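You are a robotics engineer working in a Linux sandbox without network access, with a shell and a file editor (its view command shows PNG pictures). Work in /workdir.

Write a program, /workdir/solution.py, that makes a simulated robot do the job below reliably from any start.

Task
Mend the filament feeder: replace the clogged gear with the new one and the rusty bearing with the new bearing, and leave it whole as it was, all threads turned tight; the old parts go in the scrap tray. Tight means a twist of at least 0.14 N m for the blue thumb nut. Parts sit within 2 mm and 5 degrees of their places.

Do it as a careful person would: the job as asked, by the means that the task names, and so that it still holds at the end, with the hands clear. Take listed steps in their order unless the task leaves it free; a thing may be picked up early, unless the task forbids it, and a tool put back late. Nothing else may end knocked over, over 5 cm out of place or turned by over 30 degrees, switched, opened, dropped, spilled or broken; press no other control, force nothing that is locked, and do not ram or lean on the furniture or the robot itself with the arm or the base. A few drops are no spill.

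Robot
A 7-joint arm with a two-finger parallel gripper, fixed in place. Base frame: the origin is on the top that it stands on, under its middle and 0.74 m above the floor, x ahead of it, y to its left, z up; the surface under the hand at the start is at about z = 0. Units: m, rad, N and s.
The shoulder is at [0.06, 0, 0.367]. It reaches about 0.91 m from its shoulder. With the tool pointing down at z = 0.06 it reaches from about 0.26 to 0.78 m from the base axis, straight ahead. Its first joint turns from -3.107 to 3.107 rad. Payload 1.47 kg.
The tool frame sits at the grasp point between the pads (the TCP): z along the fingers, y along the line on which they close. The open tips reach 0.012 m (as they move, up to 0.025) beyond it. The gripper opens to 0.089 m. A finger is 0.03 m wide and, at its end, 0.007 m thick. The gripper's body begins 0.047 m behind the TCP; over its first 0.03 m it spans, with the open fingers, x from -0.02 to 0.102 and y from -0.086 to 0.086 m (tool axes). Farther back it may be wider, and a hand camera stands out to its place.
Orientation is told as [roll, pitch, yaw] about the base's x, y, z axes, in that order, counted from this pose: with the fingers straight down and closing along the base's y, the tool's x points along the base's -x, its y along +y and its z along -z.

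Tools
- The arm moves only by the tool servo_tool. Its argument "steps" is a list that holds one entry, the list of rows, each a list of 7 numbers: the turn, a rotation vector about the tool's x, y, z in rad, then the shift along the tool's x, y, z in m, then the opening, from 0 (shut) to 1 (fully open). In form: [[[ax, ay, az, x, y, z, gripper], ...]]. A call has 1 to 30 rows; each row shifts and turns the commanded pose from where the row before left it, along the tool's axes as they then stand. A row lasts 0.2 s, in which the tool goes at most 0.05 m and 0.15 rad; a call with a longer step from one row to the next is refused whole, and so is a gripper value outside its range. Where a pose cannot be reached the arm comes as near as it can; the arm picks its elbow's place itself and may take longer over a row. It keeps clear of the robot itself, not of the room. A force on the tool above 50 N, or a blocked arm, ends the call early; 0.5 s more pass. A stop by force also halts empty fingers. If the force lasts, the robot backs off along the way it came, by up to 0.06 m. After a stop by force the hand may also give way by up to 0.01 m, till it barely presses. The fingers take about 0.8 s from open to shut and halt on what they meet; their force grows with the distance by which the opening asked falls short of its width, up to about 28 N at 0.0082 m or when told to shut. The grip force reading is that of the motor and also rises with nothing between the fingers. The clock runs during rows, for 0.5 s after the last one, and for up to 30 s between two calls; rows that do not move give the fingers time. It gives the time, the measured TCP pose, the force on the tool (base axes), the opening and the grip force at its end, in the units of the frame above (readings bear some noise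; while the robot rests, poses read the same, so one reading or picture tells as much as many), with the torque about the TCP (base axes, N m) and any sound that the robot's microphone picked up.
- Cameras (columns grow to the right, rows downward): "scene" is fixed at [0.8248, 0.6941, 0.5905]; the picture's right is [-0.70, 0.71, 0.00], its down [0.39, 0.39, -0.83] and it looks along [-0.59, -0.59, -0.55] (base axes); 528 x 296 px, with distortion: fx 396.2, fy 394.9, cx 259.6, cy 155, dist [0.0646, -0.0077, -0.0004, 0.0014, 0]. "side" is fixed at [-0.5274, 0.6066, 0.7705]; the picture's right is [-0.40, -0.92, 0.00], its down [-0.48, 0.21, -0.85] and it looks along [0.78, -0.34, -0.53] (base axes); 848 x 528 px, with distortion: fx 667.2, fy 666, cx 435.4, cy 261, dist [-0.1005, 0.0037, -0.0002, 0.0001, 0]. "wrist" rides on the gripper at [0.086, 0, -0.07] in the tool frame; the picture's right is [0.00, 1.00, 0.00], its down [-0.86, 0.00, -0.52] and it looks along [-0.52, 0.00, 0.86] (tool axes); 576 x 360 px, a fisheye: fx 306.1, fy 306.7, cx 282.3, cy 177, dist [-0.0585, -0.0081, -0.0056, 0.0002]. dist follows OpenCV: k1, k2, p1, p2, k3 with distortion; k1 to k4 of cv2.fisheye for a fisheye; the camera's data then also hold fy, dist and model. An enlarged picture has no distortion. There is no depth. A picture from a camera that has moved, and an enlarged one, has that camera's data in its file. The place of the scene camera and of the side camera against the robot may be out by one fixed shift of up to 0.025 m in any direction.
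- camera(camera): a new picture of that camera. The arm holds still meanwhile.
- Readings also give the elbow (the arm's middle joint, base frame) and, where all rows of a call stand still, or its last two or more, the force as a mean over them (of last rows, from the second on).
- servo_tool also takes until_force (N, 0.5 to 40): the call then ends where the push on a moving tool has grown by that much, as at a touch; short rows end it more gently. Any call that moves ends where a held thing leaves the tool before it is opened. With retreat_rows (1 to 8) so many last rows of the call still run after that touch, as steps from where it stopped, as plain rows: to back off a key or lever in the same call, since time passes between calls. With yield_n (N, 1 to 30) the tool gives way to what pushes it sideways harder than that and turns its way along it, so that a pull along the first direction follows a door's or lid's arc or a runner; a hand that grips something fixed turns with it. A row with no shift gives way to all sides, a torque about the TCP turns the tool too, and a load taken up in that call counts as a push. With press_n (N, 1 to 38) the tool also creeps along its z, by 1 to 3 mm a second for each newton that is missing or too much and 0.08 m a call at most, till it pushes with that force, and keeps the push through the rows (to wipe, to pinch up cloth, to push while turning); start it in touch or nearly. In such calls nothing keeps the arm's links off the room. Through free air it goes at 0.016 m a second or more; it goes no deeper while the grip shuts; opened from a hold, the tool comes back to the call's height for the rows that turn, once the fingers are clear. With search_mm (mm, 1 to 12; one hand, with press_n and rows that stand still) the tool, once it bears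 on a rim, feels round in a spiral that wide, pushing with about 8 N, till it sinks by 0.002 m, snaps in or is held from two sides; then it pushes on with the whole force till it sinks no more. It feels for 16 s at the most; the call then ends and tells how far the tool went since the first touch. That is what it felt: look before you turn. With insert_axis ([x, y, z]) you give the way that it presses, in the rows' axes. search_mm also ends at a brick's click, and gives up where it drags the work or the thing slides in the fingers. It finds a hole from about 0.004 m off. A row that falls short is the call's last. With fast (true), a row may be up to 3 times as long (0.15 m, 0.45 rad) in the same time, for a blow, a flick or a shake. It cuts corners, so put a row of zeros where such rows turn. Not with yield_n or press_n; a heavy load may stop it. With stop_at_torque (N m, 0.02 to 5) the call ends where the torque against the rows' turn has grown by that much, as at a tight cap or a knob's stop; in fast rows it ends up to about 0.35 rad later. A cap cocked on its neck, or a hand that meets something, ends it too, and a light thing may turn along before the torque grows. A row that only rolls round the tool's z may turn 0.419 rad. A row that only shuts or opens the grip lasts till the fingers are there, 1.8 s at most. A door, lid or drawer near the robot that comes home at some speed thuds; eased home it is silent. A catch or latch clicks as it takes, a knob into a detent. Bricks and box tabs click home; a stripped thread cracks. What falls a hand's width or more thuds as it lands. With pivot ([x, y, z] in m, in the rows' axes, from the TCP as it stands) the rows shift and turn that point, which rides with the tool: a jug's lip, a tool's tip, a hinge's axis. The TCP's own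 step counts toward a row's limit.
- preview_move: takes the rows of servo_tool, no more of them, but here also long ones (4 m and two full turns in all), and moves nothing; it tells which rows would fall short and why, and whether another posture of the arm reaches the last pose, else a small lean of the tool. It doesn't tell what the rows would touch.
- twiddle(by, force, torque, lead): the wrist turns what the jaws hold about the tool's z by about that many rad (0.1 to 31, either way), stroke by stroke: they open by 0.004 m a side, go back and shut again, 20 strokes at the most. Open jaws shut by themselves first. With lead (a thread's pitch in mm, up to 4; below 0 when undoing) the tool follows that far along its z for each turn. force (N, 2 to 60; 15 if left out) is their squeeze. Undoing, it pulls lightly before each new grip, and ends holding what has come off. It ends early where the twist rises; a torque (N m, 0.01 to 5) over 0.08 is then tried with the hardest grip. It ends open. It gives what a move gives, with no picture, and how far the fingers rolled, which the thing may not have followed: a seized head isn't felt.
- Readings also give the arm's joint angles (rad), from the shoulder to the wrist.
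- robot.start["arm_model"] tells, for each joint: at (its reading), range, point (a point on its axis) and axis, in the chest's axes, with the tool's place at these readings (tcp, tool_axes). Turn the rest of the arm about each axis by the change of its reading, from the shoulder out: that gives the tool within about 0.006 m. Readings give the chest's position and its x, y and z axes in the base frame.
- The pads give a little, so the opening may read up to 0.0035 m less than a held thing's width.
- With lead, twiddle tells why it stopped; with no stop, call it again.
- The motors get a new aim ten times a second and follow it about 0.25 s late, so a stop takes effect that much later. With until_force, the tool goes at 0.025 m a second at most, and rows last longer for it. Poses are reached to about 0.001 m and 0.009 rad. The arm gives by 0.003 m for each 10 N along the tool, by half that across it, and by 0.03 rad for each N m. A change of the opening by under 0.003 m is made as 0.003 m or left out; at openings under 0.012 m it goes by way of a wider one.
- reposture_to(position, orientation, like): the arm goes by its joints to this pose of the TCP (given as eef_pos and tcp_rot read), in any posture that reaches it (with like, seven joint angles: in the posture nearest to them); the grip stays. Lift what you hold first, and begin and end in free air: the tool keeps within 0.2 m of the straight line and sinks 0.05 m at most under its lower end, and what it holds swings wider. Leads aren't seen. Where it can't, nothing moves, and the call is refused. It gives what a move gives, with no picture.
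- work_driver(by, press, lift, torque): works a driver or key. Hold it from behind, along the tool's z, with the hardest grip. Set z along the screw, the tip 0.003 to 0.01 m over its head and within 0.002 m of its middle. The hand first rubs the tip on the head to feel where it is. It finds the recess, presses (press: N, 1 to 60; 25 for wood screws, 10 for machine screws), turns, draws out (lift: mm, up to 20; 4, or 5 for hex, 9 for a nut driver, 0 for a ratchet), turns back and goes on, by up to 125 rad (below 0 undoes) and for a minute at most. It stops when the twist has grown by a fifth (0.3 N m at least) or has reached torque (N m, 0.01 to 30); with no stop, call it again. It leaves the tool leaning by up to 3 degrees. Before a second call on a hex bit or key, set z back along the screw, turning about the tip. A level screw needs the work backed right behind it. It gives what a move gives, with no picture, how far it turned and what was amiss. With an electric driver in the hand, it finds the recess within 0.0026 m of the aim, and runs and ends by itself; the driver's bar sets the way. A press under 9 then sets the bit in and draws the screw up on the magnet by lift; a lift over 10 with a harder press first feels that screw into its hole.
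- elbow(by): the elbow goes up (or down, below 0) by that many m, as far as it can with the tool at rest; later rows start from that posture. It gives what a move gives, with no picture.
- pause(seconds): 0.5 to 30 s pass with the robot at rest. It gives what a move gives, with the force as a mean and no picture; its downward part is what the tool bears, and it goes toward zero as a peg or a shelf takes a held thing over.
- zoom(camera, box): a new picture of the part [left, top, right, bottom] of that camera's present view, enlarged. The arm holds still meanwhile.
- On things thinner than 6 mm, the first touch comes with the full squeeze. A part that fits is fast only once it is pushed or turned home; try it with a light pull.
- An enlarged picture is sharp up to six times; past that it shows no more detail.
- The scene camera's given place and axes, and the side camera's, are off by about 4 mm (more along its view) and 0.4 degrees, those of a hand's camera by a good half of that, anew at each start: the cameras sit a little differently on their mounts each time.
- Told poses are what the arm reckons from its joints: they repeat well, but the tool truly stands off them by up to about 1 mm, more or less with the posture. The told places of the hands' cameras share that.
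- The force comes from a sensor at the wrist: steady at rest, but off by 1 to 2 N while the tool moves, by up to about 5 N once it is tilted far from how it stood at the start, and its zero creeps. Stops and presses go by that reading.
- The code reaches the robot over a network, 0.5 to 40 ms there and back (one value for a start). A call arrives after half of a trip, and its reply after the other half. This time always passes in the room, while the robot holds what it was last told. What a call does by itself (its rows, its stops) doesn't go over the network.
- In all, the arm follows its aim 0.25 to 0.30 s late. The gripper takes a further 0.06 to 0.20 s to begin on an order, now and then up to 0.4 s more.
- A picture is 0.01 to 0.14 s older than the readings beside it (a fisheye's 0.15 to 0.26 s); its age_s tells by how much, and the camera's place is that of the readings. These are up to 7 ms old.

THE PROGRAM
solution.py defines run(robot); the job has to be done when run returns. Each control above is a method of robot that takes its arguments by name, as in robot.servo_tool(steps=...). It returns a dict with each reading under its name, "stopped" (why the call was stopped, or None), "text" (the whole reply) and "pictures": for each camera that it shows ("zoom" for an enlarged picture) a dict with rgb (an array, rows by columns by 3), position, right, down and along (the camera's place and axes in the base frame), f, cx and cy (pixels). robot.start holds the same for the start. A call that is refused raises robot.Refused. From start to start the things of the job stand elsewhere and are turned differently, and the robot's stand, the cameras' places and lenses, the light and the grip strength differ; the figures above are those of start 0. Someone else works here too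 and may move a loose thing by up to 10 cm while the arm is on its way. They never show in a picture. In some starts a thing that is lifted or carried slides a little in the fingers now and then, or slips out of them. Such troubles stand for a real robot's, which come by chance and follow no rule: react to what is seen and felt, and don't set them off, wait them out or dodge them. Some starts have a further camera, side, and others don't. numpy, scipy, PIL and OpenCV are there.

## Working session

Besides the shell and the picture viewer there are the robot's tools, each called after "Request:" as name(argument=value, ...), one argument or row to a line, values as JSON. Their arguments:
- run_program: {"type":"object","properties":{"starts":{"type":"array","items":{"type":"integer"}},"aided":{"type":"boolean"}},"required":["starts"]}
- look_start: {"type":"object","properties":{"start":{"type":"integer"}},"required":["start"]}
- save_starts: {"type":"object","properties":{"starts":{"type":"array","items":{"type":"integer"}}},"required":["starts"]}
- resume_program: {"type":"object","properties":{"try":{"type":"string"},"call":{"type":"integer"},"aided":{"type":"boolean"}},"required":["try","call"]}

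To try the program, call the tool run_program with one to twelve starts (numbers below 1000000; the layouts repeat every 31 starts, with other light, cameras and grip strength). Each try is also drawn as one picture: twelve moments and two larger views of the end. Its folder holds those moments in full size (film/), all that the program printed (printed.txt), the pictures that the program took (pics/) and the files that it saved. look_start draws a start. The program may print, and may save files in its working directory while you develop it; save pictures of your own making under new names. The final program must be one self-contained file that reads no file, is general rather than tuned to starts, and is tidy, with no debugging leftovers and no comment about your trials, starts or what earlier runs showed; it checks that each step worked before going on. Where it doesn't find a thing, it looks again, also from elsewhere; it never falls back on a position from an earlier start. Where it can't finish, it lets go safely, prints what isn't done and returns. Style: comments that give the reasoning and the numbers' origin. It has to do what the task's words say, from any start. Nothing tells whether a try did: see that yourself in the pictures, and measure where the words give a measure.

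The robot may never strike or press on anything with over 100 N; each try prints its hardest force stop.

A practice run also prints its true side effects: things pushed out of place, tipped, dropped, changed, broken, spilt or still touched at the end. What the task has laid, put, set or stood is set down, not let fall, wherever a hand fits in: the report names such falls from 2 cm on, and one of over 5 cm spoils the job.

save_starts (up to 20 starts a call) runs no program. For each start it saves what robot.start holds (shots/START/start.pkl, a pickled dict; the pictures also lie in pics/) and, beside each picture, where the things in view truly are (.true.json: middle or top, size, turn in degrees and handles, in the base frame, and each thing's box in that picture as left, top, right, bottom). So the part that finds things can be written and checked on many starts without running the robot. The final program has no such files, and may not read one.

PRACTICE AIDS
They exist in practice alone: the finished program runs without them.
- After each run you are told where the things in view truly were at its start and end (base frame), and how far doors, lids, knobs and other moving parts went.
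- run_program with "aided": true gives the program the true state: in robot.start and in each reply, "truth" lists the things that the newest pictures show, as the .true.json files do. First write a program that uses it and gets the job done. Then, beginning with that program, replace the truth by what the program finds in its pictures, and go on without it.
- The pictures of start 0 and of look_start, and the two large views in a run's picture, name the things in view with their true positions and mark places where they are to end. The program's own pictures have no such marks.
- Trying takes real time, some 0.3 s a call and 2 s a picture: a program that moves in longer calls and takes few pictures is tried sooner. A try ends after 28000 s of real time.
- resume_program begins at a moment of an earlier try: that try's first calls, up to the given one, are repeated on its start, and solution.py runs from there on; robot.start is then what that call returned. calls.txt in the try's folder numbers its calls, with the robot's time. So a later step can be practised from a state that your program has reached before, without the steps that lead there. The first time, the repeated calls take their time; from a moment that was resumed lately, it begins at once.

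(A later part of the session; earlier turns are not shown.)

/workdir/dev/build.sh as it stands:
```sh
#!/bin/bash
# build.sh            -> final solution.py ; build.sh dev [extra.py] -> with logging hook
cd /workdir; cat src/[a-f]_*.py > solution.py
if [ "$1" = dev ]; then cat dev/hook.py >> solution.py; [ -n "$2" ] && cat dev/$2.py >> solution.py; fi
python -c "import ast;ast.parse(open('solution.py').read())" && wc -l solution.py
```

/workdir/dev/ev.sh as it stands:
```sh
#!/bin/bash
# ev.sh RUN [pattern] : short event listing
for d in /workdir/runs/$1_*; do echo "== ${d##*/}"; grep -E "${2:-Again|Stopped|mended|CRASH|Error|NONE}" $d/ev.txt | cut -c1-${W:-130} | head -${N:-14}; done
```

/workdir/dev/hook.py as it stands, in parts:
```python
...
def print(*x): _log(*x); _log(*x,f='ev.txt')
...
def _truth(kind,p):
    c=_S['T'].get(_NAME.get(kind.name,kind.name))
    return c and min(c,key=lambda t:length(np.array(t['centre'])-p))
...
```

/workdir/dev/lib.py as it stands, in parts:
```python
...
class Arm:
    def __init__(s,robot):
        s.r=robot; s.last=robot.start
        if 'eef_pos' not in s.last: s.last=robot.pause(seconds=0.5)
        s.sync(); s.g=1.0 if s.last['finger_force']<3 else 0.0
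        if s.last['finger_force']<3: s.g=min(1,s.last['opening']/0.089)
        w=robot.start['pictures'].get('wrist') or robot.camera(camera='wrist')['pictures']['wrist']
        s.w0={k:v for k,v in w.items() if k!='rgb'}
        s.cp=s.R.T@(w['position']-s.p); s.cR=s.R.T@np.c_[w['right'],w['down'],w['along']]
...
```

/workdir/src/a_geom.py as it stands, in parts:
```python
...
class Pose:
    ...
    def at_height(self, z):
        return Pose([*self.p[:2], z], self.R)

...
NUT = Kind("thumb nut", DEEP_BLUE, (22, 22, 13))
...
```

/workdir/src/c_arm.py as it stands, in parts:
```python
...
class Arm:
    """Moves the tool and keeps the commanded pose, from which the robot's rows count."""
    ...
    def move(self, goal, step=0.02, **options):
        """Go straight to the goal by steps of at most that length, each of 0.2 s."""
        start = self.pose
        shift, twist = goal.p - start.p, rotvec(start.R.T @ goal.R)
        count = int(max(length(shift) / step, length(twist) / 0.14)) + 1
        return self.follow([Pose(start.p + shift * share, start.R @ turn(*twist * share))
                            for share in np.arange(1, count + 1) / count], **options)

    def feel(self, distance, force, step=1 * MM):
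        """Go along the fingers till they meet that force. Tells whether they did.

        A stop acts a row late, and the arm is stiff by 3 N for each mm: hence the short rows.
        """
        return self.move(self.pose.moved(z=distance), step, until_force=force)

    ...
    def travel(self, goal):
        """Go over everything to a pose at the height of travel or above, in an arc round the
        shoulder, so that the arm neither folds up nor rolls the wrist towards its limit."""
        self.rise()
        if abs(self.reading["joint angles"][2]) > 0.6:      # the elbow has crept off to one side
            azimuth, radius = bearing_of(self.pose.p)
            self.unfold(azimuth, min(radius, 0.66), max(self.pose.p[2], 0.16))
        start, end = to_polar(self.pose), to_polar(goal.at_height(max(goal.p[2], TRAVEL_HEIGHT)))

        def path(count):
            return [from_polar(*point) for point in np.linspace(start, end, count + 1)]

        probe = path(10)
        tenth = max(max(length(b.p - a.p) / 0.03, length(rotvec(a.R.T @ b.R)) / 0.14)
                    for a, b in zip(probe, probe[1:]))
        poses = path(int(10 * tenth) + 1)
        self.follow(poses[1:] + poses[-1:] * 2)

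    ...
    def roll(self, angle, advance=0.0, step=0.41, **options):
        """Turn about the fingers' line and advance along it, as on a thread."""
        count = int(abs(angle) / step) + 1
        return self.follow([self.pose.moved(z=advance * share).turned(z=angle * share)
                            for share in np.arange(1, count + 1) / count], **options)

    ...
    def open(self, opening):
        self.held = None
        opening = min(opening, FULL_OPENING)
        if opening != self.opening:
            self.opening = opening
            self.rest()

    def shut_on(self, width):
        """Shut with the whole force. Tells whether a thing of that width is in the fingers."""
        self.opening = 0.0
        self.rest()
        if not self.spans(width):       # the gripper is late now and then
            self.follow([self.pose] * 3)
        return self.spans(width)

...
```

```bash
cd /workdir && cat > dev/lg.sh <<'EOF'
#!/bin/bash
# lg.sh RUN_startN from to : compact log lines
awk -v a=$2 -v b=$3 '{n=substr($1,2)+0} n>=a&&n<=b' /workdir/runs/$1/log.txt | grep -v "^\[[0-9]* [0-9]*s\] \(camera\|zoom\|locate\)" | sed -e 's/the force on the tool//; s/until_force/uf/; s/stop_at_torque/sat/; s/changed by as much.*/touch/; s/ [0-9]*s\]/]/; s/0\.\([0-9]\)/.\1/g; s/<\(take\|mount\)\b//g' | cut -c1-${W:-190}
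EOF
chmod +x dev/lg.sh; dev/lg.sh 028_start11 478 493; echo; dev/lg.sh 028_start11 1680 1686; echo; dev/lg.sh 028_start11 150 157
```

```text
[478] move<feel<slide_on 11 {'uf': 6} p=[.3646,.1159,.0904] r=[-.003,.0,-2.353] F=[-.5,-.3,.9] o=.022 Mz=.0 e=91,-6   row 7:  touch
[479] slide_on 3 {'press_n': 6, 'search_mm': 5} p=[.364,.1159,.0862] r=[-.007,.003,-2.349] F=[.5,.3,.6] o=.022 Mz=-.03 e=95,-8   row 3: it sank and bears again, or is held from two sides; 
[480] wiggle 30 {'press_n': 12} p=[.3647,.1166,.0741] r=[-.003,.001,-2.341] F=[-3.4,.9,11.7] o=.0215 Mz=.07 e=111,-11  
[481] rest<open 1  p=[.3646,.1166,.074] r=[-.003,.001,-2.341] F=[-.2,-.4,.2] o=.0316 Mz=.01 e=111,-11  
[482] move<press_home 4  p=[.3635,.1158,.1014] r=[-.002,.002,-2.351] F=[-.2,-.5,.1] o=.0316 Mz=.0 e=76,-5  
[483] rest<open<press_home 1  p=[.3635,.1158,.1014] r=[-.002,.002,-2.351] F=[-.2,-.5,.1] o=.0136 Mz=.0 e=76,-5  
[484] move<lower<press_home 2 {'uf': 5} p=[.3651,.1163,.0951] r=[-.003,.002,-2.363] F=[-.2,-.4,.4] o=.0136 Mz=.01 e=86,-7  
[485] rest<lower<press_home 1  p=[.365,.1164,.0952] r=[-.002,.002,-2.363] F=[-.2,-.4,.3] o=.0136 Mz=.01 e=85,-6  
[486] lower<press_home 2  p=[.3664,.1174,.0973] r=[-.002,.002,-2.363] F=[-.1,-.2,.3] o=.0136 Mz=.0 e=83,-7  
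[487] lower<press_home 2  p=[.3652,.1175,.0983] r=[-.002,.002,-2.363] F=[-.2,-.4,.2] o=.0136 Mz=.0 e=81,-6  
[488] lower<press_home 2  p=[.3662,.1172,.0982] r=[-.002,.002,-2.363] F=[-.1,-.3,.2] o=.0136 Mz=.0 e=83,-7  
[489] lower<press_home 2  p=[.3666,.1182,.0993] r=[-.002,.002,-2.363] F=[-.1,-.2,.1] o=.0136 Mz=.0 e=82,-7  
[490] move<feel<press_home 17 {'uf': 3} p=[.3659,.1176,.0871] r=[-.002,.002,-2.363] F=[-.3,-.6,.4] o=.0136 Mz=.0 e=96,-9   row 16:  touch
[491] press_home 10 {'press_n': 36} p=[.3669,.1173,.0874] r=[-.005,.0,-2.363] F=[.3,-.7,.2] o=.0136 Mz=-.01 e=96,-10   row 3:  passed its limit at 102 N (the
[491] Again: stopped in row 3:  passed its limit at 102 N (the readings are from after the stop); the commanded pose is now the measured one.
[492] move<rise<withdraw 3  p=[.3656,.1179,.1444] r=[-.002,.004,-2.362] F=[-.1,-.4,.0] o=.0136 Mz=.0 e=29,4  
[493] rest<open<take_off 1  p=[.3657,.1178,.1443] r=[-.002,.002,-2.363] F=[-.2,-.4,.2] o=.0336 Mz=.0 e=29,4  

[1680] move<press_home 4  p=[.35,.1022,.1311] r=[-.002,.0,-2.349] F=[.0,-.5,-.4] o=.038 Mz=-.01 e=26,3  
[1681] rest<open<press_home 1  p=[.35,.1022,.1311] r=[-.002,.0,-2.349] F=[.1,-.5,-.4] o=.0139 Mz=-.02 e=26,3  
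[1682] move<lower<press_home 2 {'uf': 5} p=[.3502,.1023,.1249] r=[-.002,.0,-2.358] F=[.4,-.6,-.1] o=.0139 Mz=-.01 e=34,2  
[1683] rest<lower<press_home 1  p=[.3501,.1023,.125] r=[-.002,.0,-2.358] F=[.3,-.7,-.1] o=.0139 Mz=-.02 e=34,2  
[1684] move<feel<press_home 12 {'uf': 3} p=[.351,.1019,.1184] r=[-.002,.0,-2.358] F=[.0,-.5,.2] o=.0139 Mz=-.02 e=44,1   row 9:  touch
[1685] press_home 10 {'press_n': 36} p=[.3516,.1034,.1171] r=[.007,-.002,-2.356] F=[.0,-.3,.1] o=.0075 Mz=-.02 e=45,0 snap  row 10:  passed its limit at 65 N (the
[1685] Again: stopped in row 10:  passed its limit at 65 N (the readings are from after the stop); the commanded pose is now the measured one.
[1686] move<rise<withdraw 2  p=[.3509,.1029,.1446] r=[.007,-.002,-2.356] F=[.1,-.4,-.4] o=.0139 Mz=-.02 e=11,5  

[150] move<take_off 3  p=[.3184,.0698,.1252] r=[-.002,.003,-.878] F=[.1,-.2,-.3] o=.0215 Mz=-.01 e=-1,-9  
[151] move<rise 3  p=[.3181,.0697,.1487] r=[-.002,.003,-.876] F=[.0,.0,-.4] o=.0215 Mz=.0 e=-36,-13  
[152] rest<rise 1  p=[.3184,.0697,.1491] r=[-.002,.003,-.878] F=[.1,.0,-.4] o=.0215 Mz=.0 e=-36,-13  
[153] rest<put_on_table<lay_aside 1  p=[.3183,.0697,.149] r=[-.002,.005,-.878] F=[-.1,.0,-.4] o=.0215 Mz=.0 e=-36,-13  
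[154] choose thumb nut [ .407  .031 -0.    -0.    -.021] .032 .0s
[155] travel<put_on_table<lay_aside 17  p=[.456,.0977,.1441] r=[.002,-.003,-2.88] F=[-.1,-.1,-.2] o=.0215 Mz=.0 e=94,3  
[157] move<lower<set_down 26 {'uf': 5} p=[.456,.0969,.0914] r=[.002,-.003,-2.88] F=[.1,.1,-.1] o=.0 Mz=.0 e=138,5   row 14: the held thing left the tool; the commanded pose is
[157] Again: the thumb nut left the fingers.
```

```bash
cd /workdir
W=150 dev/lg.sh 028_start11 136 150 | sed 's/ r=\[[^]]*,/ y=[/'; echo; grep -c tighten runs/028_*/ev.txt; grep tighten runs/028_start13/ev.txt | tr '\n' ' '; n=$(grep -m1 "roll<screw_down" runs/028_start13/log.txt | cut -c2-4); echo $n; grep -E "roll<screw_down|roll<tighten|\] twist -?[0-9]" runs/028_start13/log.txt | sed -e 's/<[a-z_<]* / /; s/ p=\[[^]]*,/ z=[/; s/ r=\[[^]]*,/ y=[/; s/{.*}//; s/ e=[^ ]*//; s/the torque grew.*/TQ/; s/ [0-9]*s\]/]/' | head -48 | cut -c1-100
```

```text
[136] roll<regrip_nut<unscrew 10  p=[.3188,.0699,.1105] y=[1.403] F=[-.1,.0,-.1] o=.0299 Mz=.0 e=20,12  
[137] rest<shut_on<regrip_nut 1  p=[.318,.0697,.1102] y=[1.403] F=[-2.3,.5,.0] o=.022 Mz=-.01 e=20,12  
[138] roll<unscrew<take_off 10  p=[.3176,.0711,.1109] y=[-.871] F=[-.7,5.5,-.9] o=.022 Mz=-.02 e=19,-6  
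[139] rest<open<regrip_nut 1  p=[.3176,.0711,.1108] y=[-.869] F=[.1,-.1,.0] o=.0299 Mz=.0 e=19,-6  
[140] move<regrip_nut<unscrew 1  p=[.3176,.071,.1108] y=[-.869] F=[.1,-.1,-.1] o=.0299 Mz=.0 e=19,-6  
[141] roll<regrip_nut<unscrew 10  p=[.3184,.0695,.1113] y=[1.405] F=[.0,.0,-.2] o=.0299 Mz=-.01 e=19,13  
[142] rest<shut_on<regrip_nut 1  p=[.318,.0695,.1111] y=[1.405] F=[-1.6,.4,.0] o=.022 Mz=-.01 e=19,13  
[143] roll<unscrew<take_off 10  p=[.3174,.0712,.1117] y=[-.869] F=[-.9,5.3,-1.7] o=.022 Mz=-.02 e=18,-6  
[144] rest<open<regrip_nut 1  p=[.3174,.0712,.1117] y=[-.867] F=[.1,-.2,.0] o=.0299 Mz=-.01 e=18,-6  
[145] move<regrip_nut<unscrew 1  p=[.3175,.0712,.1117] y=[-.867] F=[.0,-.3,.0] o=.0299 Mz=.0 e=18,-6  
[146] roll<regrip_nut<unscrew 10  p=[.3182,.0698,.1121] y=[1.4] F=[-.1,.1,-.1] o=.0299 Mz=.0 e=17,15  
[147] rest<shut_on<regrip_nut 1  p=[.3181,.0698,.1121] y=[1.408] F=[-.5,.0,.2] o=.0215 Mz=.0 e=17,15  
[148] roll<unscrew<take_off 10  p=[.3179,.0707,.1133] y=[-.869] F=[-1.7,4.7,.0] o=.0215 Mz=-.01 e=16,-6  
[149] move<feel<unscrew 5 {'uf': 4} p=[.3183,.0698,.1174] y=[-.876] F=[.1,.0,-.3] o=.0215 Mz=-.01 e=9,-7  
[150] move<take_off 3  p=[.3184,.0698,.1252] y=[-.878] F=[.1,-.2,-.3] o=.0215 Mz=-.01 e=-1,-9  

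runs/028_start0/ev.txt:15
runs/028_start11/ev.txt:10
runs/028_start13/ev.txt:4
[590 860s] tighten True [756 1074s] tighten False [832 1148s] tighten False [914 1229s] tighten True 462
[462] roll 5  z=[0.1087] y=[1.722] F=[1.6,3.7,-1.0] o=0.0221 Mz=0.0  
[467] roll 10  z=[0.109] y=[1.724] F=[0.8,0.7,0.3] o=0.0221 Mz=-0.04  
[472] roll 10  z=[0.1074] y=[1.728] F=[0.8,0.1,0.2] o=0.0216 Mz=-0.03  
[477] roll 10  z=[0.107] y=[1.724] F=[0.4,0.8,3.3] o=0.0221 Mz=0.0  
[482] roll 10  z=[0.1055] y=[1.723] F=[1.1,0.5,0.2] o=0.0221 Mz=0.0  
[487] roll 10  z=[0.1051] y=[1.726] F=[1.0,0.9,0.2] o=0.0221 Mz=-0.04  
[492] roll 10  z=[0.104] y=[1.724] F=[1.5,0.3,0.4] o=0.0221 Mz=-0.03  
[497] roll 10  z=[0.1029] y=[1.728] F=[0.5,0.6,0.0] o=0.0221 Mz=-0.01  
[502] roll 21  z=[0.1011] y=[1.725] F=[3.1,-1.0,0.0] o=0.0221 Mz=0.0  
[507] roll 21  z=[0.1023] y=[2.253] F=[1.2,0.7,1.1] o=0.0221 Mz=-0.2   row 20: TQ
[515] twist -0.027
[517] roll 1  z=[0.1036] y=[-2.077] F=[3.3,0.5,0.2] o=0.0221 Mz=0.21  
[520] twist 0.12
[521] roll 1  z=[0.1036] y=[-2.121] F=[3.4,-0.5,0.1] o=0.0221 Mz=0.19  
[524] twist 0.007
[525] roll 1  z=[0.1036] y=[-2.159] F=[3.6,0.7,0.0] o=0.0221 Mz=0.15  
[528] twist 0.04
[529] roll 1  z=[0.1036] y=[-2.194] F=[4.9,1.5,0.0] o=0.0221 Mz=0.09  
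[530] roll 1  z=[0.1036] y=[-2.241] F=[2.2,-0.3,0.6] o=0.0216 Mz=0.16  
[533] twist 0.02
[534] roll 1  z=[0.1036] y=[-2.277] F=[1.2,0.4,0.3] o=0.0221 Mz=0.22  
[537] twist 0.06
[538] roll 1  z=[0.1035] y=[-2.314] F=[1.0,0.4,0.3] o=0.0221 Mz=0.2  
[541] twist 0.093
[542] roll 1  z=[0.1035] y=[-2.361] F=[1.4,0.2,0.1] o=0.0221 Mz=0.21  
[545] twist -0.003
[546] roll 1  z=[0.1035] y=[-2.394] F=[1.5,0.4,-0.1] o=0.0221 Mz=0.2  
[549] twist 0.023
[550] roll 1  z=[0.1035] y=[-2.438] F=[1.0,0.1,0.1] o=0.0221 Mz=0.14  
[553] twist 0.04
[554] roll 1  z=[0.1034] y=[-2.478] F=[0.6,0.1,0.4] o=0.0221 Mz=0.23  
[557] twist 0.077
[558] roll 1  z=[0.1034] y=[-2.517] F=[1.2,0.1,0.4] o=0.0221 Mz=0.21  
[561] twist 0.133
[562] roll 1  z=[0.1034] y=[-2.559] F=[1.7,-0.1,0.3] o=0.0216 Mz=0.24  
[565] twist 0.137
[566] roll 1  z=[0.1034] y=[-2.599] F=[1.6,-0.1,0.4] o=0.0221 Mz=0.26  
[569] twist 0.143
[570] roll 1  z=[0.1034] y=[-2.636] F=[1.2,0.3,0.1] o=0.0221 Mz=0.27  
[573] twist 0.1
[574] roll 1  z=[0.1034] y=[-2.679] F=[1.1,0.1,0.3] o=0.0221 Mz=0.19  
[577] twist 0.037
[578] roll 1  z=[0.1034] y=[-2.716] F=[3.1,1.3,0.0] o=0.0221 Mz=0.2  
[581] twist 0.037
[582] roll 1  z=[0.1037] y=[-2.76] F=[1.2,0.4,0.8] o=0.0221 Mz=0.18  
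[585] twist -0.05
[586] roll 1  z=[0.1037] y=[-2.797] F=[1.4,0.3,0.0] o=0.0221 Mz=0.12  
[587] roll 1  z=[0.1037] y=[-2.838] F=[0.8,0.7,0.2] o=0.0216 Mz=0.19  
```

```bash
cd /workdir && W=150 dev/lg.sh 028_start13 506 528 | sed 's/ r=\[[^]]*,/ y=[/; s/<[a-z_<]* / /; s/ e=[^ ]*//'; grep -n -i -A22 "def screw\|def tight" dev/c2.py | cut -c1-170 | head -40; grep -i -h "tight\|Mz\|torq" runs/018_start13/ev.txt | head -5 | cut -c1-200
```

```text
[506] rest 1  p=[.4743,.2755,.1028] y=[-.552] F=[2.4,2.2,-.1] o=.0216 Mz=-.01  
[507] roll 21 {'sat': .12} p=[.4751,.2747,.1023] y=[2.253] F=[1.2,.7,1.1] o=.0221 Mz=-.2   row 20: the torque grew by the
[508] rest 1  p=[.4744,.2754,.1022] y=[2.264] F=[1.1,.5,.2] o=.03 Mz=-.02  
[509] move 1  p=[.4735,.2747,.104] y=[2.264] F=[1.1,.5,.1] o=.03 Mz=-.03  
[510] roll 5  p=[.4736,.2755,.1041] y=[-2.045] F=[1.0,.6,-.2] o=.03 Mz=-.03  
[511] rest 1  p=[.4742,.2746,.1041] y=[-2.047] F=[3.5,.1,.0] o=.0221 Mz=.03  
[512] rest 1  p=[.4738,.2754,.1038] y=[-2.047] F=[1.2,.4,.2] o=.03 Mz=-.03  
[513] twist 0  p=[.4738,.2754,.1038] y=[-2.047] F=[1.2,.5,.1] o=.03 Mz=-.03  
[514] twist 0  p=[.4738,.2754,.1038] y=[-2.047] F=[1.3,.4,.3] o=.03 Mz=-.02  
[515] twist 0  p=[.4738,.2754,.1038] y=[-2.047] F=[1.3,.4,.1] o=.03 Mz=-.03  
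[515] twist -.027
[516] rest 1  p=[.4745,.2751,.1036] y=[-2.049] F=[2.7,-.2,.3] o=.0221 Mz=.03  
[517] roll 1  p=[.4744,.2751,.1036] y=[-2.077] F=[3.3,.5,.2] o=.0221 Mz=.21  
[518] twist 0  p=[.4744,.2751,.1036] y=[-2.08] F=[4.0,1.2,.2] o=.0221 Mz=.14  
[519] twist 0  p=[.4744,.2751,.1036] y=[-2.082] F=[3.7,1.1,.2] o=.0221 Mz=.14  
[520] twist 0  p=[.4744,.275,.1036] y=[-2.082] F=[3.3,1.3,.4] o=.0221 Mz=.08  
[520] twist .12
[521] roll 1  p=[.4744,.2751,.1036] y=[-2.121] F=[3.4,-.5,.1] o=.0221 Mz=.19  
[522] twist 0  p=[.4744,.2751,.1036] y=[-2.124] F=[3.9,-.6,.2] o=.0221 Mz=.08  
[523] twist 0  p=[.4744,.2751,.1036] y=[-2.124] F=[3.6,-.9,.3] o=.0221 Mz=-.07  
[524] twist 0  p=[.4744,.2751,.1036] y=[-2.126] F=[3.4,-.6,.1] o=.0221 Mz=.01  
[524] twist .007
[525] roll 1  p=[.4745,.2752,.1036] y=[-2.159] F=[3.6,.7,.0] o=.0221 Mz=.15  
[526] twist 0  p=[.4744,.2752,.1036] y=[-2.163] F=[4.1,1.4,.0] o=.0221 Mz=.11  
[527] twist 0  p=[.4744,.2752,.1036] y=[-2.164] F=[3.9,1.4,.0] o=.0221 Mz=.04  
[528] twist 0  p=[.4744,.2752,.1036] y=[-2.164] F=[4.5,1.6,.0] o=.0221 Mz=-.03  
[528] twist .04
```

```bash
cd /workdir && grep -n "stop_at_torque" -B6 -A10 dev/c2.py | cut -c1-190 | head -34; grep -n "def close\|def grip\|def shut" -A4 dev/lib.py dev/c2.py | cut -c1-170 | head; cut -c1-150 runs/018_start13/ev.txt | tail -12; grep -l "stop_at_torque" runs/0[01]*/solution.py | tr '\n' ' ' | cut -c1-300
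```

```text
122-            G=at(x);m=np.arctan2(G[1],G[0]-.06)+np.pi
123-            Q,foot,h=fetch(N,'nut',P,G,m);d=lower(N,'nut',Q,foot,h,.088,.082,3)
124-            if d>.002: ev.append(f'FAIL nut {d:.4f}');raise Lost
125-            stroke(a,0,0,2.09,0);z=.082+.0265-.0003;back=4.18
126-            for i in range(14):
127-                a.grip(.030);a.goto([*G[:2],z]);stroke(a,0,0,-back,.030,0);a.grip(0)
128:                p0,R1=a.p.copy(),a.R.copy();r=stroke(a,0,0,4.18,0,stop_at_torque=.1);z=max(.1025,z-.000665)
129-                if r['stopped']: break
130-                a.p=p0-[0,0,.000665];a.R=R1@Rz(4.18)
131-            a.grip(.030);stroke(a,0,0,wrap(a.last['tcp_rot'][2]-m),.030,0);a.goto([*G[:2],.1025],down(m));m0=a.goto(hold=2)['moment'][2];a.grip(0,1)
132-            for j in range(15):
133-                r=stroke(a,0,0,.04,0)
134-                if r['moment'][2]-m0>.22: break
135-            ev.append(f"nut {i+1} {j+1} {r['moment'][2]-m0:.2f}");a.grip(.034)
136-        Q,foot,h=fetch(K,'knob',pk,F,Y);d=lower(K,'knob',Q,foot,h,.088,.078,8)
137-        if d>.003: ev.append(f'FAIL knob {d:.4f}');raise Lost
138-        a.grip(.04);z=push(F,.118,38);ev.append(f"knob {z} {a.last.get('heard')}");a.goto([*F[:2],.16]);a.goto(g=.089,hold=3);zoom(at(0,0,.08),120,'end');ev.append('DONE')
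dev/lib.py:65:    def grip(s,w,hold=0):
dev/lib.py-66-        s.g=min(1,w/0.089); return s.servo([[0]*6+[s.g]]*(1+hold),'grip')
dev/lib.py-67-    def cam(s):
dev/lib.py-68-        p,R=s.meas(); c=dict(s.w0); c['position']=p+R@s.cp; A=R@s.cR
dev/lib.py-69-        c['right'],c['down'],c['along']=A.T; return c
SLIDE rusty bearing lift t=251 [3.000e-01 3.000e-01 1.990e+01 0.000e+00 3.599e+02]->[ 1.3  0.1 22.   2.   2.9]
brg 0.0100 0.089
nut 9 15 0.24
nut 9 15 0.02
knob 0.1165 snap
DONE
runs/008_start0/solution.py runs/009_start0/solution.py runs/010_start0/solution.py runs/011_start0/solution.py runs/012_start0/solution.py runs/013_start0/solution.py runs/014_start0/solution.py runs/015_start0/solution.py runs/016_start0/solution.py runs/016_start11/solution.py runs/016_start12/so
```

```bash
cd /workdir && cat > dev/x1.py <<'EOF'
def _main(robot):
    arm=Arm(robot); arm.opening=0;robot.camera(camera='wrist')
    def yaw(): t=_truth(NUT,arm.pose.p); return t['yaw'],t['centre'][2]
    def rep(t): r=arm.reading; print(t,'hand',round(np.degrees(r['tcp_rot'][2])),'nut',yaw(),'Mz',r['moment'][2],'ff',r['finger_force'],'z',r['eef_pos'][2])
    def tw(**k):
        arm.reading=robot.twiddle(**k);arm.pose=arm.measured;arm.opening=arm.reading['opening'];rep(k)
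        print({a:b for a,b in arm.reading.items() if a not in robot.start and a!='truth'},arm.reading['stopped'],arm.reading['opening'],np.round(arm.reading['joint angles'],1))
    rep('start');arm.open(.03);arm.roll(-2);arm.move(arm.pose.at_height(.1041))
    tw(by=12,lead=1)
    tw(by=6,lead=1,torque=.14)
    tw(by=6,lead=1,torque=.2)
    tw(by=6,lead=1,torque=.3)
    arm.shut_on(.022);o=''
    for i in range(14):
        arm.roll(-.04);o+=f" {arm.reading['moment'][2]}@{yaw()[0]:.0f}"
    print('undo',o);arm.roll(-.5);o=''
    for i in range(30):
        arm.roll(.04);o+=f" {arm.reading['moment'][2]}@{yaw()[0]:.0f}"
    print('redo',o)
EOF
dev/build.sh dev x1
```

```text
1533 solution.py
```

Request:
resume_program(
  try="028_start13",
  call=502,
  aided=true,
)

```text
start 13: the program ran to its end; ended at 901 s after 54 calls; force stops 0; side effects: feeder nut is still touched; picture: runs/029_start13/film.png
truly, at the start (base frame, m): new gear middle [0.526, 0.319, 0.008], turned 180.0 degrees; new bearing middle [0.452, 0.433, 0.006], turned 175.0 degrees; feeder cover middle [0.43, 0.275, 0.072], turned -180.0 degrees; blue thumb nut middle [0.475, 0.275, 0.082], turned -180.0 degrees; blue thumb nut middle [0.385, 0.275, 0.082], turned -180.0 degrees; red hand knob middle [0.43, 0.275, 0.085], turned -180.0 degrees; feeder scrap top [0.2, 0.245, 0.004], turned -180.0 degrees; leaflet middle [0.483, 0.004, 0.133], turned -165.0 degrees; scrap tray middle [0.2, 0.245, 0.014], turned -180.0 degrees; spares block middle [0.63, 0.315, 0.006], turned -180.0 degrees
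truly, at the end (base frame, m): new gear middle [0.43, 0.275, 0.057], turned 150.0 degrees; new bearing middle [0.41, 0.275, 0.057], turned 115.0 degrees; feeder cover middle [0.431, 0.275, 0.072], turned 179.0 degrees; blue thumb nut middle [0.475, 0.275, 0.083], turned -155.0 degrees; blue thumb nut middle [0.384, 0.364, 0.007], turned -157.0 degrees; red hand knob middle [0.451, 0.365, 0.007], turned -144.0 degrees; clogged gear middle [0.178, 0.26, 0.012], turned -120.0 degrees; rusty bearing middle [0.221, 0.243, 0.01], turned -120.0 degrees; feeder scrap top [0.2, 0.245, 0.004], turned 180.0 degrees; spares block middle [0.63, 0.315, 0.006], turned -180.0 degrees; leaflet middle [0.483, 0.004, 0.133], turned -165.0 degrees; scrap tray middle [0.2, 0.245, 0.014], turned 180.0 degrees
```

```bash
cd /workdir && cut -d' ' -f2- runs/029_start13/ev.txt | cut -c1-420
```

```text
0s] start hand 99 nut (50.0, 0.083) Mz 0.0 ff 27.6 z 0.1012
798s] {'by': 12, 'lead': 1} hand 112 nut (-151.0, 0.083) Mz -0.02 ff 0.0 z 0.1045
798s] {'mean force': [1.09, 0.37, 0.2], 'fingers rolled': 3.508, 'strokes': 4} it turns too hard, or the strokes slip, at about 0.27 N m 0.0328 [ 1.   0.5 -0.4  2.1  0.3  0.6  1.5]
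809s] {'by': 6, 'lead': 1, 'torque': 0.14} hand 112 nut (-148.0, 0.083) Mz -0.02 ff 0.2 z 0.1044
809s] {'mean force': [0.99, 0.37, 0.16], 'fingers rolled': 0.0, 'strokes': 2} the twist at the wrist rose to the torque asked for 0.034 [ 1.   0.5 -0.4  2.1  0.3  0.6  1.5]
820s] {'by': 6, 'lead': 1, 'torque': 0.2} hand 108 nut (-148.0, 0.083) Mz -0.02 ff 0.1 z 0.1042
820s] {'mean force': [1.09, 0.29, 0.09], 'fingers rolled': 0.017, 'strokes': 2} the twist at the wrist rose to the torque asked for 0.0336 [ 1.   0.5 -0.4  2.1  0.3  0.6  1.6]
866s] {'by': 6, 'lead': 1, 'torque': 0.3} hand -102 nut (-156.0, 0.083) Mz -0.02 ff 0.0 z 0.1034
866s] {'mean force': [1.02, 0.51, 0.25], 'fingers rolled': 2.653, 'strokes': 6} the twist at the wrist rose to the torque asked for 0.0328 [ 0.4  0.5  0.2  2.1 -0.2  0.5 -0.7]
877s] undo  -0.19@-156 -0.22@-156 -0.25@-155 -0.16@-155 -0.17@-155 -0.23@-155 -0.21@-155 -0.25@-155 -0.28@-153 -0.18@-151 -0.2@-149 -0.15@-146 -0.11@-144 -0.07@-142
901s] redo  -0.05@-115 -0.01@-117 0.0@-120 -0.01@-122 -0.03@-124 -0.01@-126 -0.01@-129 -0.03@-131 -0.03@-134 -0.01@-136 -0.01@-138 0.02@-140 0.01@-142 0.07@-145 0.13@-147 0.14@-149 0.13@-150 0.2@-151 0.16@-151 0.2@-152 0.19@-153 0.25@-154 0.25@-154 0.21@-154 0.2@-154 0.23@-154 0.16@-155 0.17@-155 0.21@-155 0.2@-155
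```

```bash
cd /workdir
cat > dev/tq.py <<'EOF'
import re,sys
for d in sys.argv[2:]:
    rows=[];cur=[]
    for l in open(d+'/log.txt'):
        m=re.search(r'Mz=(\S+)',l)
        if 'roll<screw_down' in l: cur=[f"[{l.split()[0][1:]}] {float(m[1])*100:.0f}{'T' if 'torque grew' in l else ''} |"]
        if 'roll<tighten' in l: cur.append(f'{float(m[1])*100:.0f}')
        if '] tighten' in l: rows.append(' '.join(cur)+' '+l.split()[-1][0])
    print(d);print('\n'.join(rows[:int(sys.argv[1])]))
EOF
python dev/tq.py 15 runs/028_*; grep -h -o "crack" runs/028_*/log.txt | wc -l
```

```text
runs/028_start0
[678] -5T | 13 13 14 25 25 23 25 19 18 18 20 20 23 24 18 17 22 24 23 27 F
[760] -21T | 24 26 27 28 24 25 25 14 22 22 20 18 18 19 20 18 17 24 25 20 F
[848] -16T | 23 26 24 24 27 25 30 23 18 22 17 20 23 22 22 20 18 24 26 25 F
[942] -21T | 26 23 25 23 23 28 22 21 21 22 23 21 25 19 20 21 8 20 23 26 F
[1033] -16T | 22 26 29 25 27 18 28 29 24 22 15 19 23 24 28 24 21 20 15 28 T
[1195] -12T | 20 22 19 18 19 24 19 24 10 19 21 24 29 30 29 28 27 23 26 25 F
[1283] -15T | 26 21 24 25 22 25 24 23 24 23 25 20 23 27 28 31 28 28 28 29 F
[1377] -9T | 17 21 20 20 24 28 20 22 24 21 18 26 24 30 27 26 28 27 30 25 F
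[1465] -10T | 21 20 23 24 24 27 26 23 21 20 23 28 26 28 33 24 28 26 25 32 F
[1559] -19T | 29 26 25 21 14 17 23 23 16 24 24 22 24 30 31 27 28 29 25 28 F
[1644] -17T | 30 25 29 26 24 16 23 24 28 23 23 22 20 27 23 28 26 28 26 29 F
[1732] -17T | 28 31 29 26 23 23 23 26 25 28 23 24 18 26 24 28 32 29 24 26 F
[1823] -15T | 26 28 22 31 23 26 19 23 20 26 27 25 23 23 23 25 28 31 26 23 F
[1914] -19T | 26 28 25 26 32 27 23 23 21 23 26 26 21 20 21 21 29 29 31 24 F
[2008] -15T | 26 28 29 28 31 28 22 16 21 23 26 22 23 18 25 23 30 24 29 18 T
runs/028_start11
[682] -20T | 18 20 19 22 21 22 18 20 23 20 26 26 26 19 24 27 26 23 28 27 F
[776] -22T | 21 19 19 22 17 18 19 17 21 26 27 25 18 22 24 23 23 28 22 18 F
[870] -21T | 20 22 16 19 21 19 18 17 20 19 25 24 24 25 23 21 23 28 29 26 F
[961] -23T | 18 16 16 22 23 15 16 7 17 23 23 26 27 22 21 19 23 27 12 23 F
[1037] -22T | 21 17 16 18 20 21 19 14 21 21 25 14 21 24 26 20 24 21 21 25 F
[1125] -22T | 20 21 21 21 19 23 20 21 6 19 23 23 26 23 22 19 25 25 24 19 T
[1293] -15T | 14 14 21 16 20 14 21 15 25 22 25 22 20 22 20 23 27 25 24 18 F
[1375] -17T | 18 18 17 23 19 16 17 19 20 20 27 22 26 20 16 21 26 24 21 21 F
[1469] -24T | 16 19 21 23 19 21 21 14 21 21 22 29 21 25 25 22 26 27 25 24 F
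[1557] -21T | 22 17 22 19 24 25 15 16 16 18 20 27 28 25 20 20 21 21 25 21 T
runs/028_start13
[507] -20T | 21 19 15 9 16 22 20 21 20 14 23 21 24 26 27 19 20 18 12 19 T
[673] -19T | 18 24 25 26 25 25 21 19 14 18 20 22 18 20 19 18 10 19 19 22 F
[761] -26T | 15 24 23 22 16 24 23 18 19 12 18 13 19 16 17 17 0 F
[837] -20T | 24 21 24 23 26 25 25 3 13 20 14 17 21 14 15 18 15 23 23 24 T
0
```

```bash
cd /workdir && W=150 dev/lg.sh 028_start11 93 118 | sed 's/ r=\[[^]]*,/ y=[/; s/<[a-z_<]* / /; s/ e=[^ ]*//; s/ Mz=[^ ]*//'
```

```text
[93] rest 1  p=[.3182,.0705,.1044] y=[-2.876] F=[.1,.2,.1] o=.0339  
[94] lower 2  p=[.3182,.0705,.1044] y=[-2.876] F=[.2,.2,.0] o=.0339  
[95] lower 2  p=[.3182,.0705,.1044] y=[-2.876] F=[.2,.2,.0] o=.0339  
[96] lower 2  p=[.3192,.0702,.1046] y=[-2.876] F=[.0,.2,-.2] o=.0339  
[97] lower 2  p=[.3192,.0703,.1035] y=[-2.876] F=[.1,-.1,-.3] o=.0339  
[98] rest 1  p=[.3182,.0707,.1031] y=[-2.876] F=[-.6,.1,.5] o=.022  
[99] rest 1  p=[.3185,.0696,.1035] y=[-2.876] F=[.1,-.1,-.2] o=.0296  
[100] move 1  p=[.3184,.0697,.1035] y=[-2.876] F=[.1,-.1,-.2] o=.0296  
[101] roll 5  p=[.3184,.0701,.1033] y=[1.4] F=[.0,.0,-.3] o=.0296  
[102] rest 1  p=[.3181,.0701,.1033] y=[1.41] F=[.1,.6,-.3] o=.022  
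[103] roll 10  p=[.3178,.0709,.104] y=[-.871] F=[-.8,4.0,-.3] o=.022  
[104] rest 1  p=[.3177,.0709,.104] y=[-.867] F=[.0,-.1,-.2] o=.0299  
[105] move 1  p=[.3178,.0709,.104] y=[-.867] F=[.1,.0,-.2] o=.0299  
[106] roll 10  p=[.3187,.0698,.1047] y=[1.403] F=[.1,-.2,-.2] o=.0299  
[107] rest 1  p=[.318,.0701,.1044] y=[1.405] F=[-2.0,.4,.2] o=.022  
[108] roll 10  p=[.3176,.0712,.1048] y=[-.871] F=[-1.1,4.7,-.5] o=.022  
[109] rest 1  p=[.3177,.0712,.1048] y=[-.868] F=[.2,.1,-.2] o=.0296  
[110] move 1  p=[.3176,.0712,.1048] y=[-.868] F=[.3,.1,-.3] o=.0296  
[111] roll 10  p=[.3186,.0698,.1052] y=[1.401] F=[.2,.0,-.3] o=.0296  
[112] rest 1  p=[.3179,.0699,.1052] y=[1.407] F=[-1.1,.5,-.5] o=.022  
[113] roll 10  p=[.3176,.0711,.1058] y=[-.869] F=[.1,5.4,.0] o=.022  
[114] rest 1  p=[.3177,.0711,.1058] y=[-.866] F=[.1,.0,-.1] o=.0296  
[115] move 1  p=[.3176,.0711,.1057] y=[-.866] F=[.1,.1,-.1] o=.0296  
[116] roll 10  p=[.3186,.0699,.1063] y=[1.398] F=[.1,.0,-.4] o=.0296  
[117] rest 1  p=[.3181,.0699,.1062] y=[1.407] F=[-1.8,.5,.0] o=.022  
[118] roll 10  p=[.3175,.0709,.1069] y=[-.873] F=[-.5,5.7,-1.4] o=.0215  
```

```bash
cd /workdir && ls && wc -l src/*.py && cat dev/build.sh dev/sub.py
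```

```text
dev
pics
runs
shots
solution.py
src
start0
starts.txt
v
  230 src/a_geom.py
  233 src/b_vision.py
  247 src/c_arm.py
  195 src/d_plan.py
  186 src/e_eyes.py
  363 src/f_job.py
 1454 total
#!/bin/bash
# build.sh            -> final solution.py ; build.sh dev [extra.py] -> with logging hook
cd /workdir; cat src/[a-f]_*.py > solution.py
if [ "$1" = dev ]; then cat dev/hook.py >> solution.py; [ -n "$2" ] && cat dev/$2.py >> solution.py; fi
python -c "import ast;ast.parse(open('solution.py').read())" && wc -l solution.py
import re
def sub(f,old,new):
    f='/workdir/src/'+f if '/' not in f else f
    s=open(f).read(); assert s.count(old)==1,(f,s.count(old),old[:60]); open(f,'w').write(s.replace(old,new))
def redef(f,name,new):
    """replace a def (top level or method) by new text"""
    f='/workdir/src/'+f; s=open(f).read()
    m=list(re.finditer(r'^( *)def '+name+r'\(',s,re.M)); assert len(m)==1,(name,len(m)); m=m[0]; ind=len(m.group(1))
    e=re.search(r'\n+(?= {0,%d}[^\s])|\n*\Z'%ind,s[m.end():])
    a,b=s[:m.start()],s[m.end()+e.start():]
    open(f,'w').write(a+new.strip('\n')+b if new else a+b.lstrip('\n'))
```

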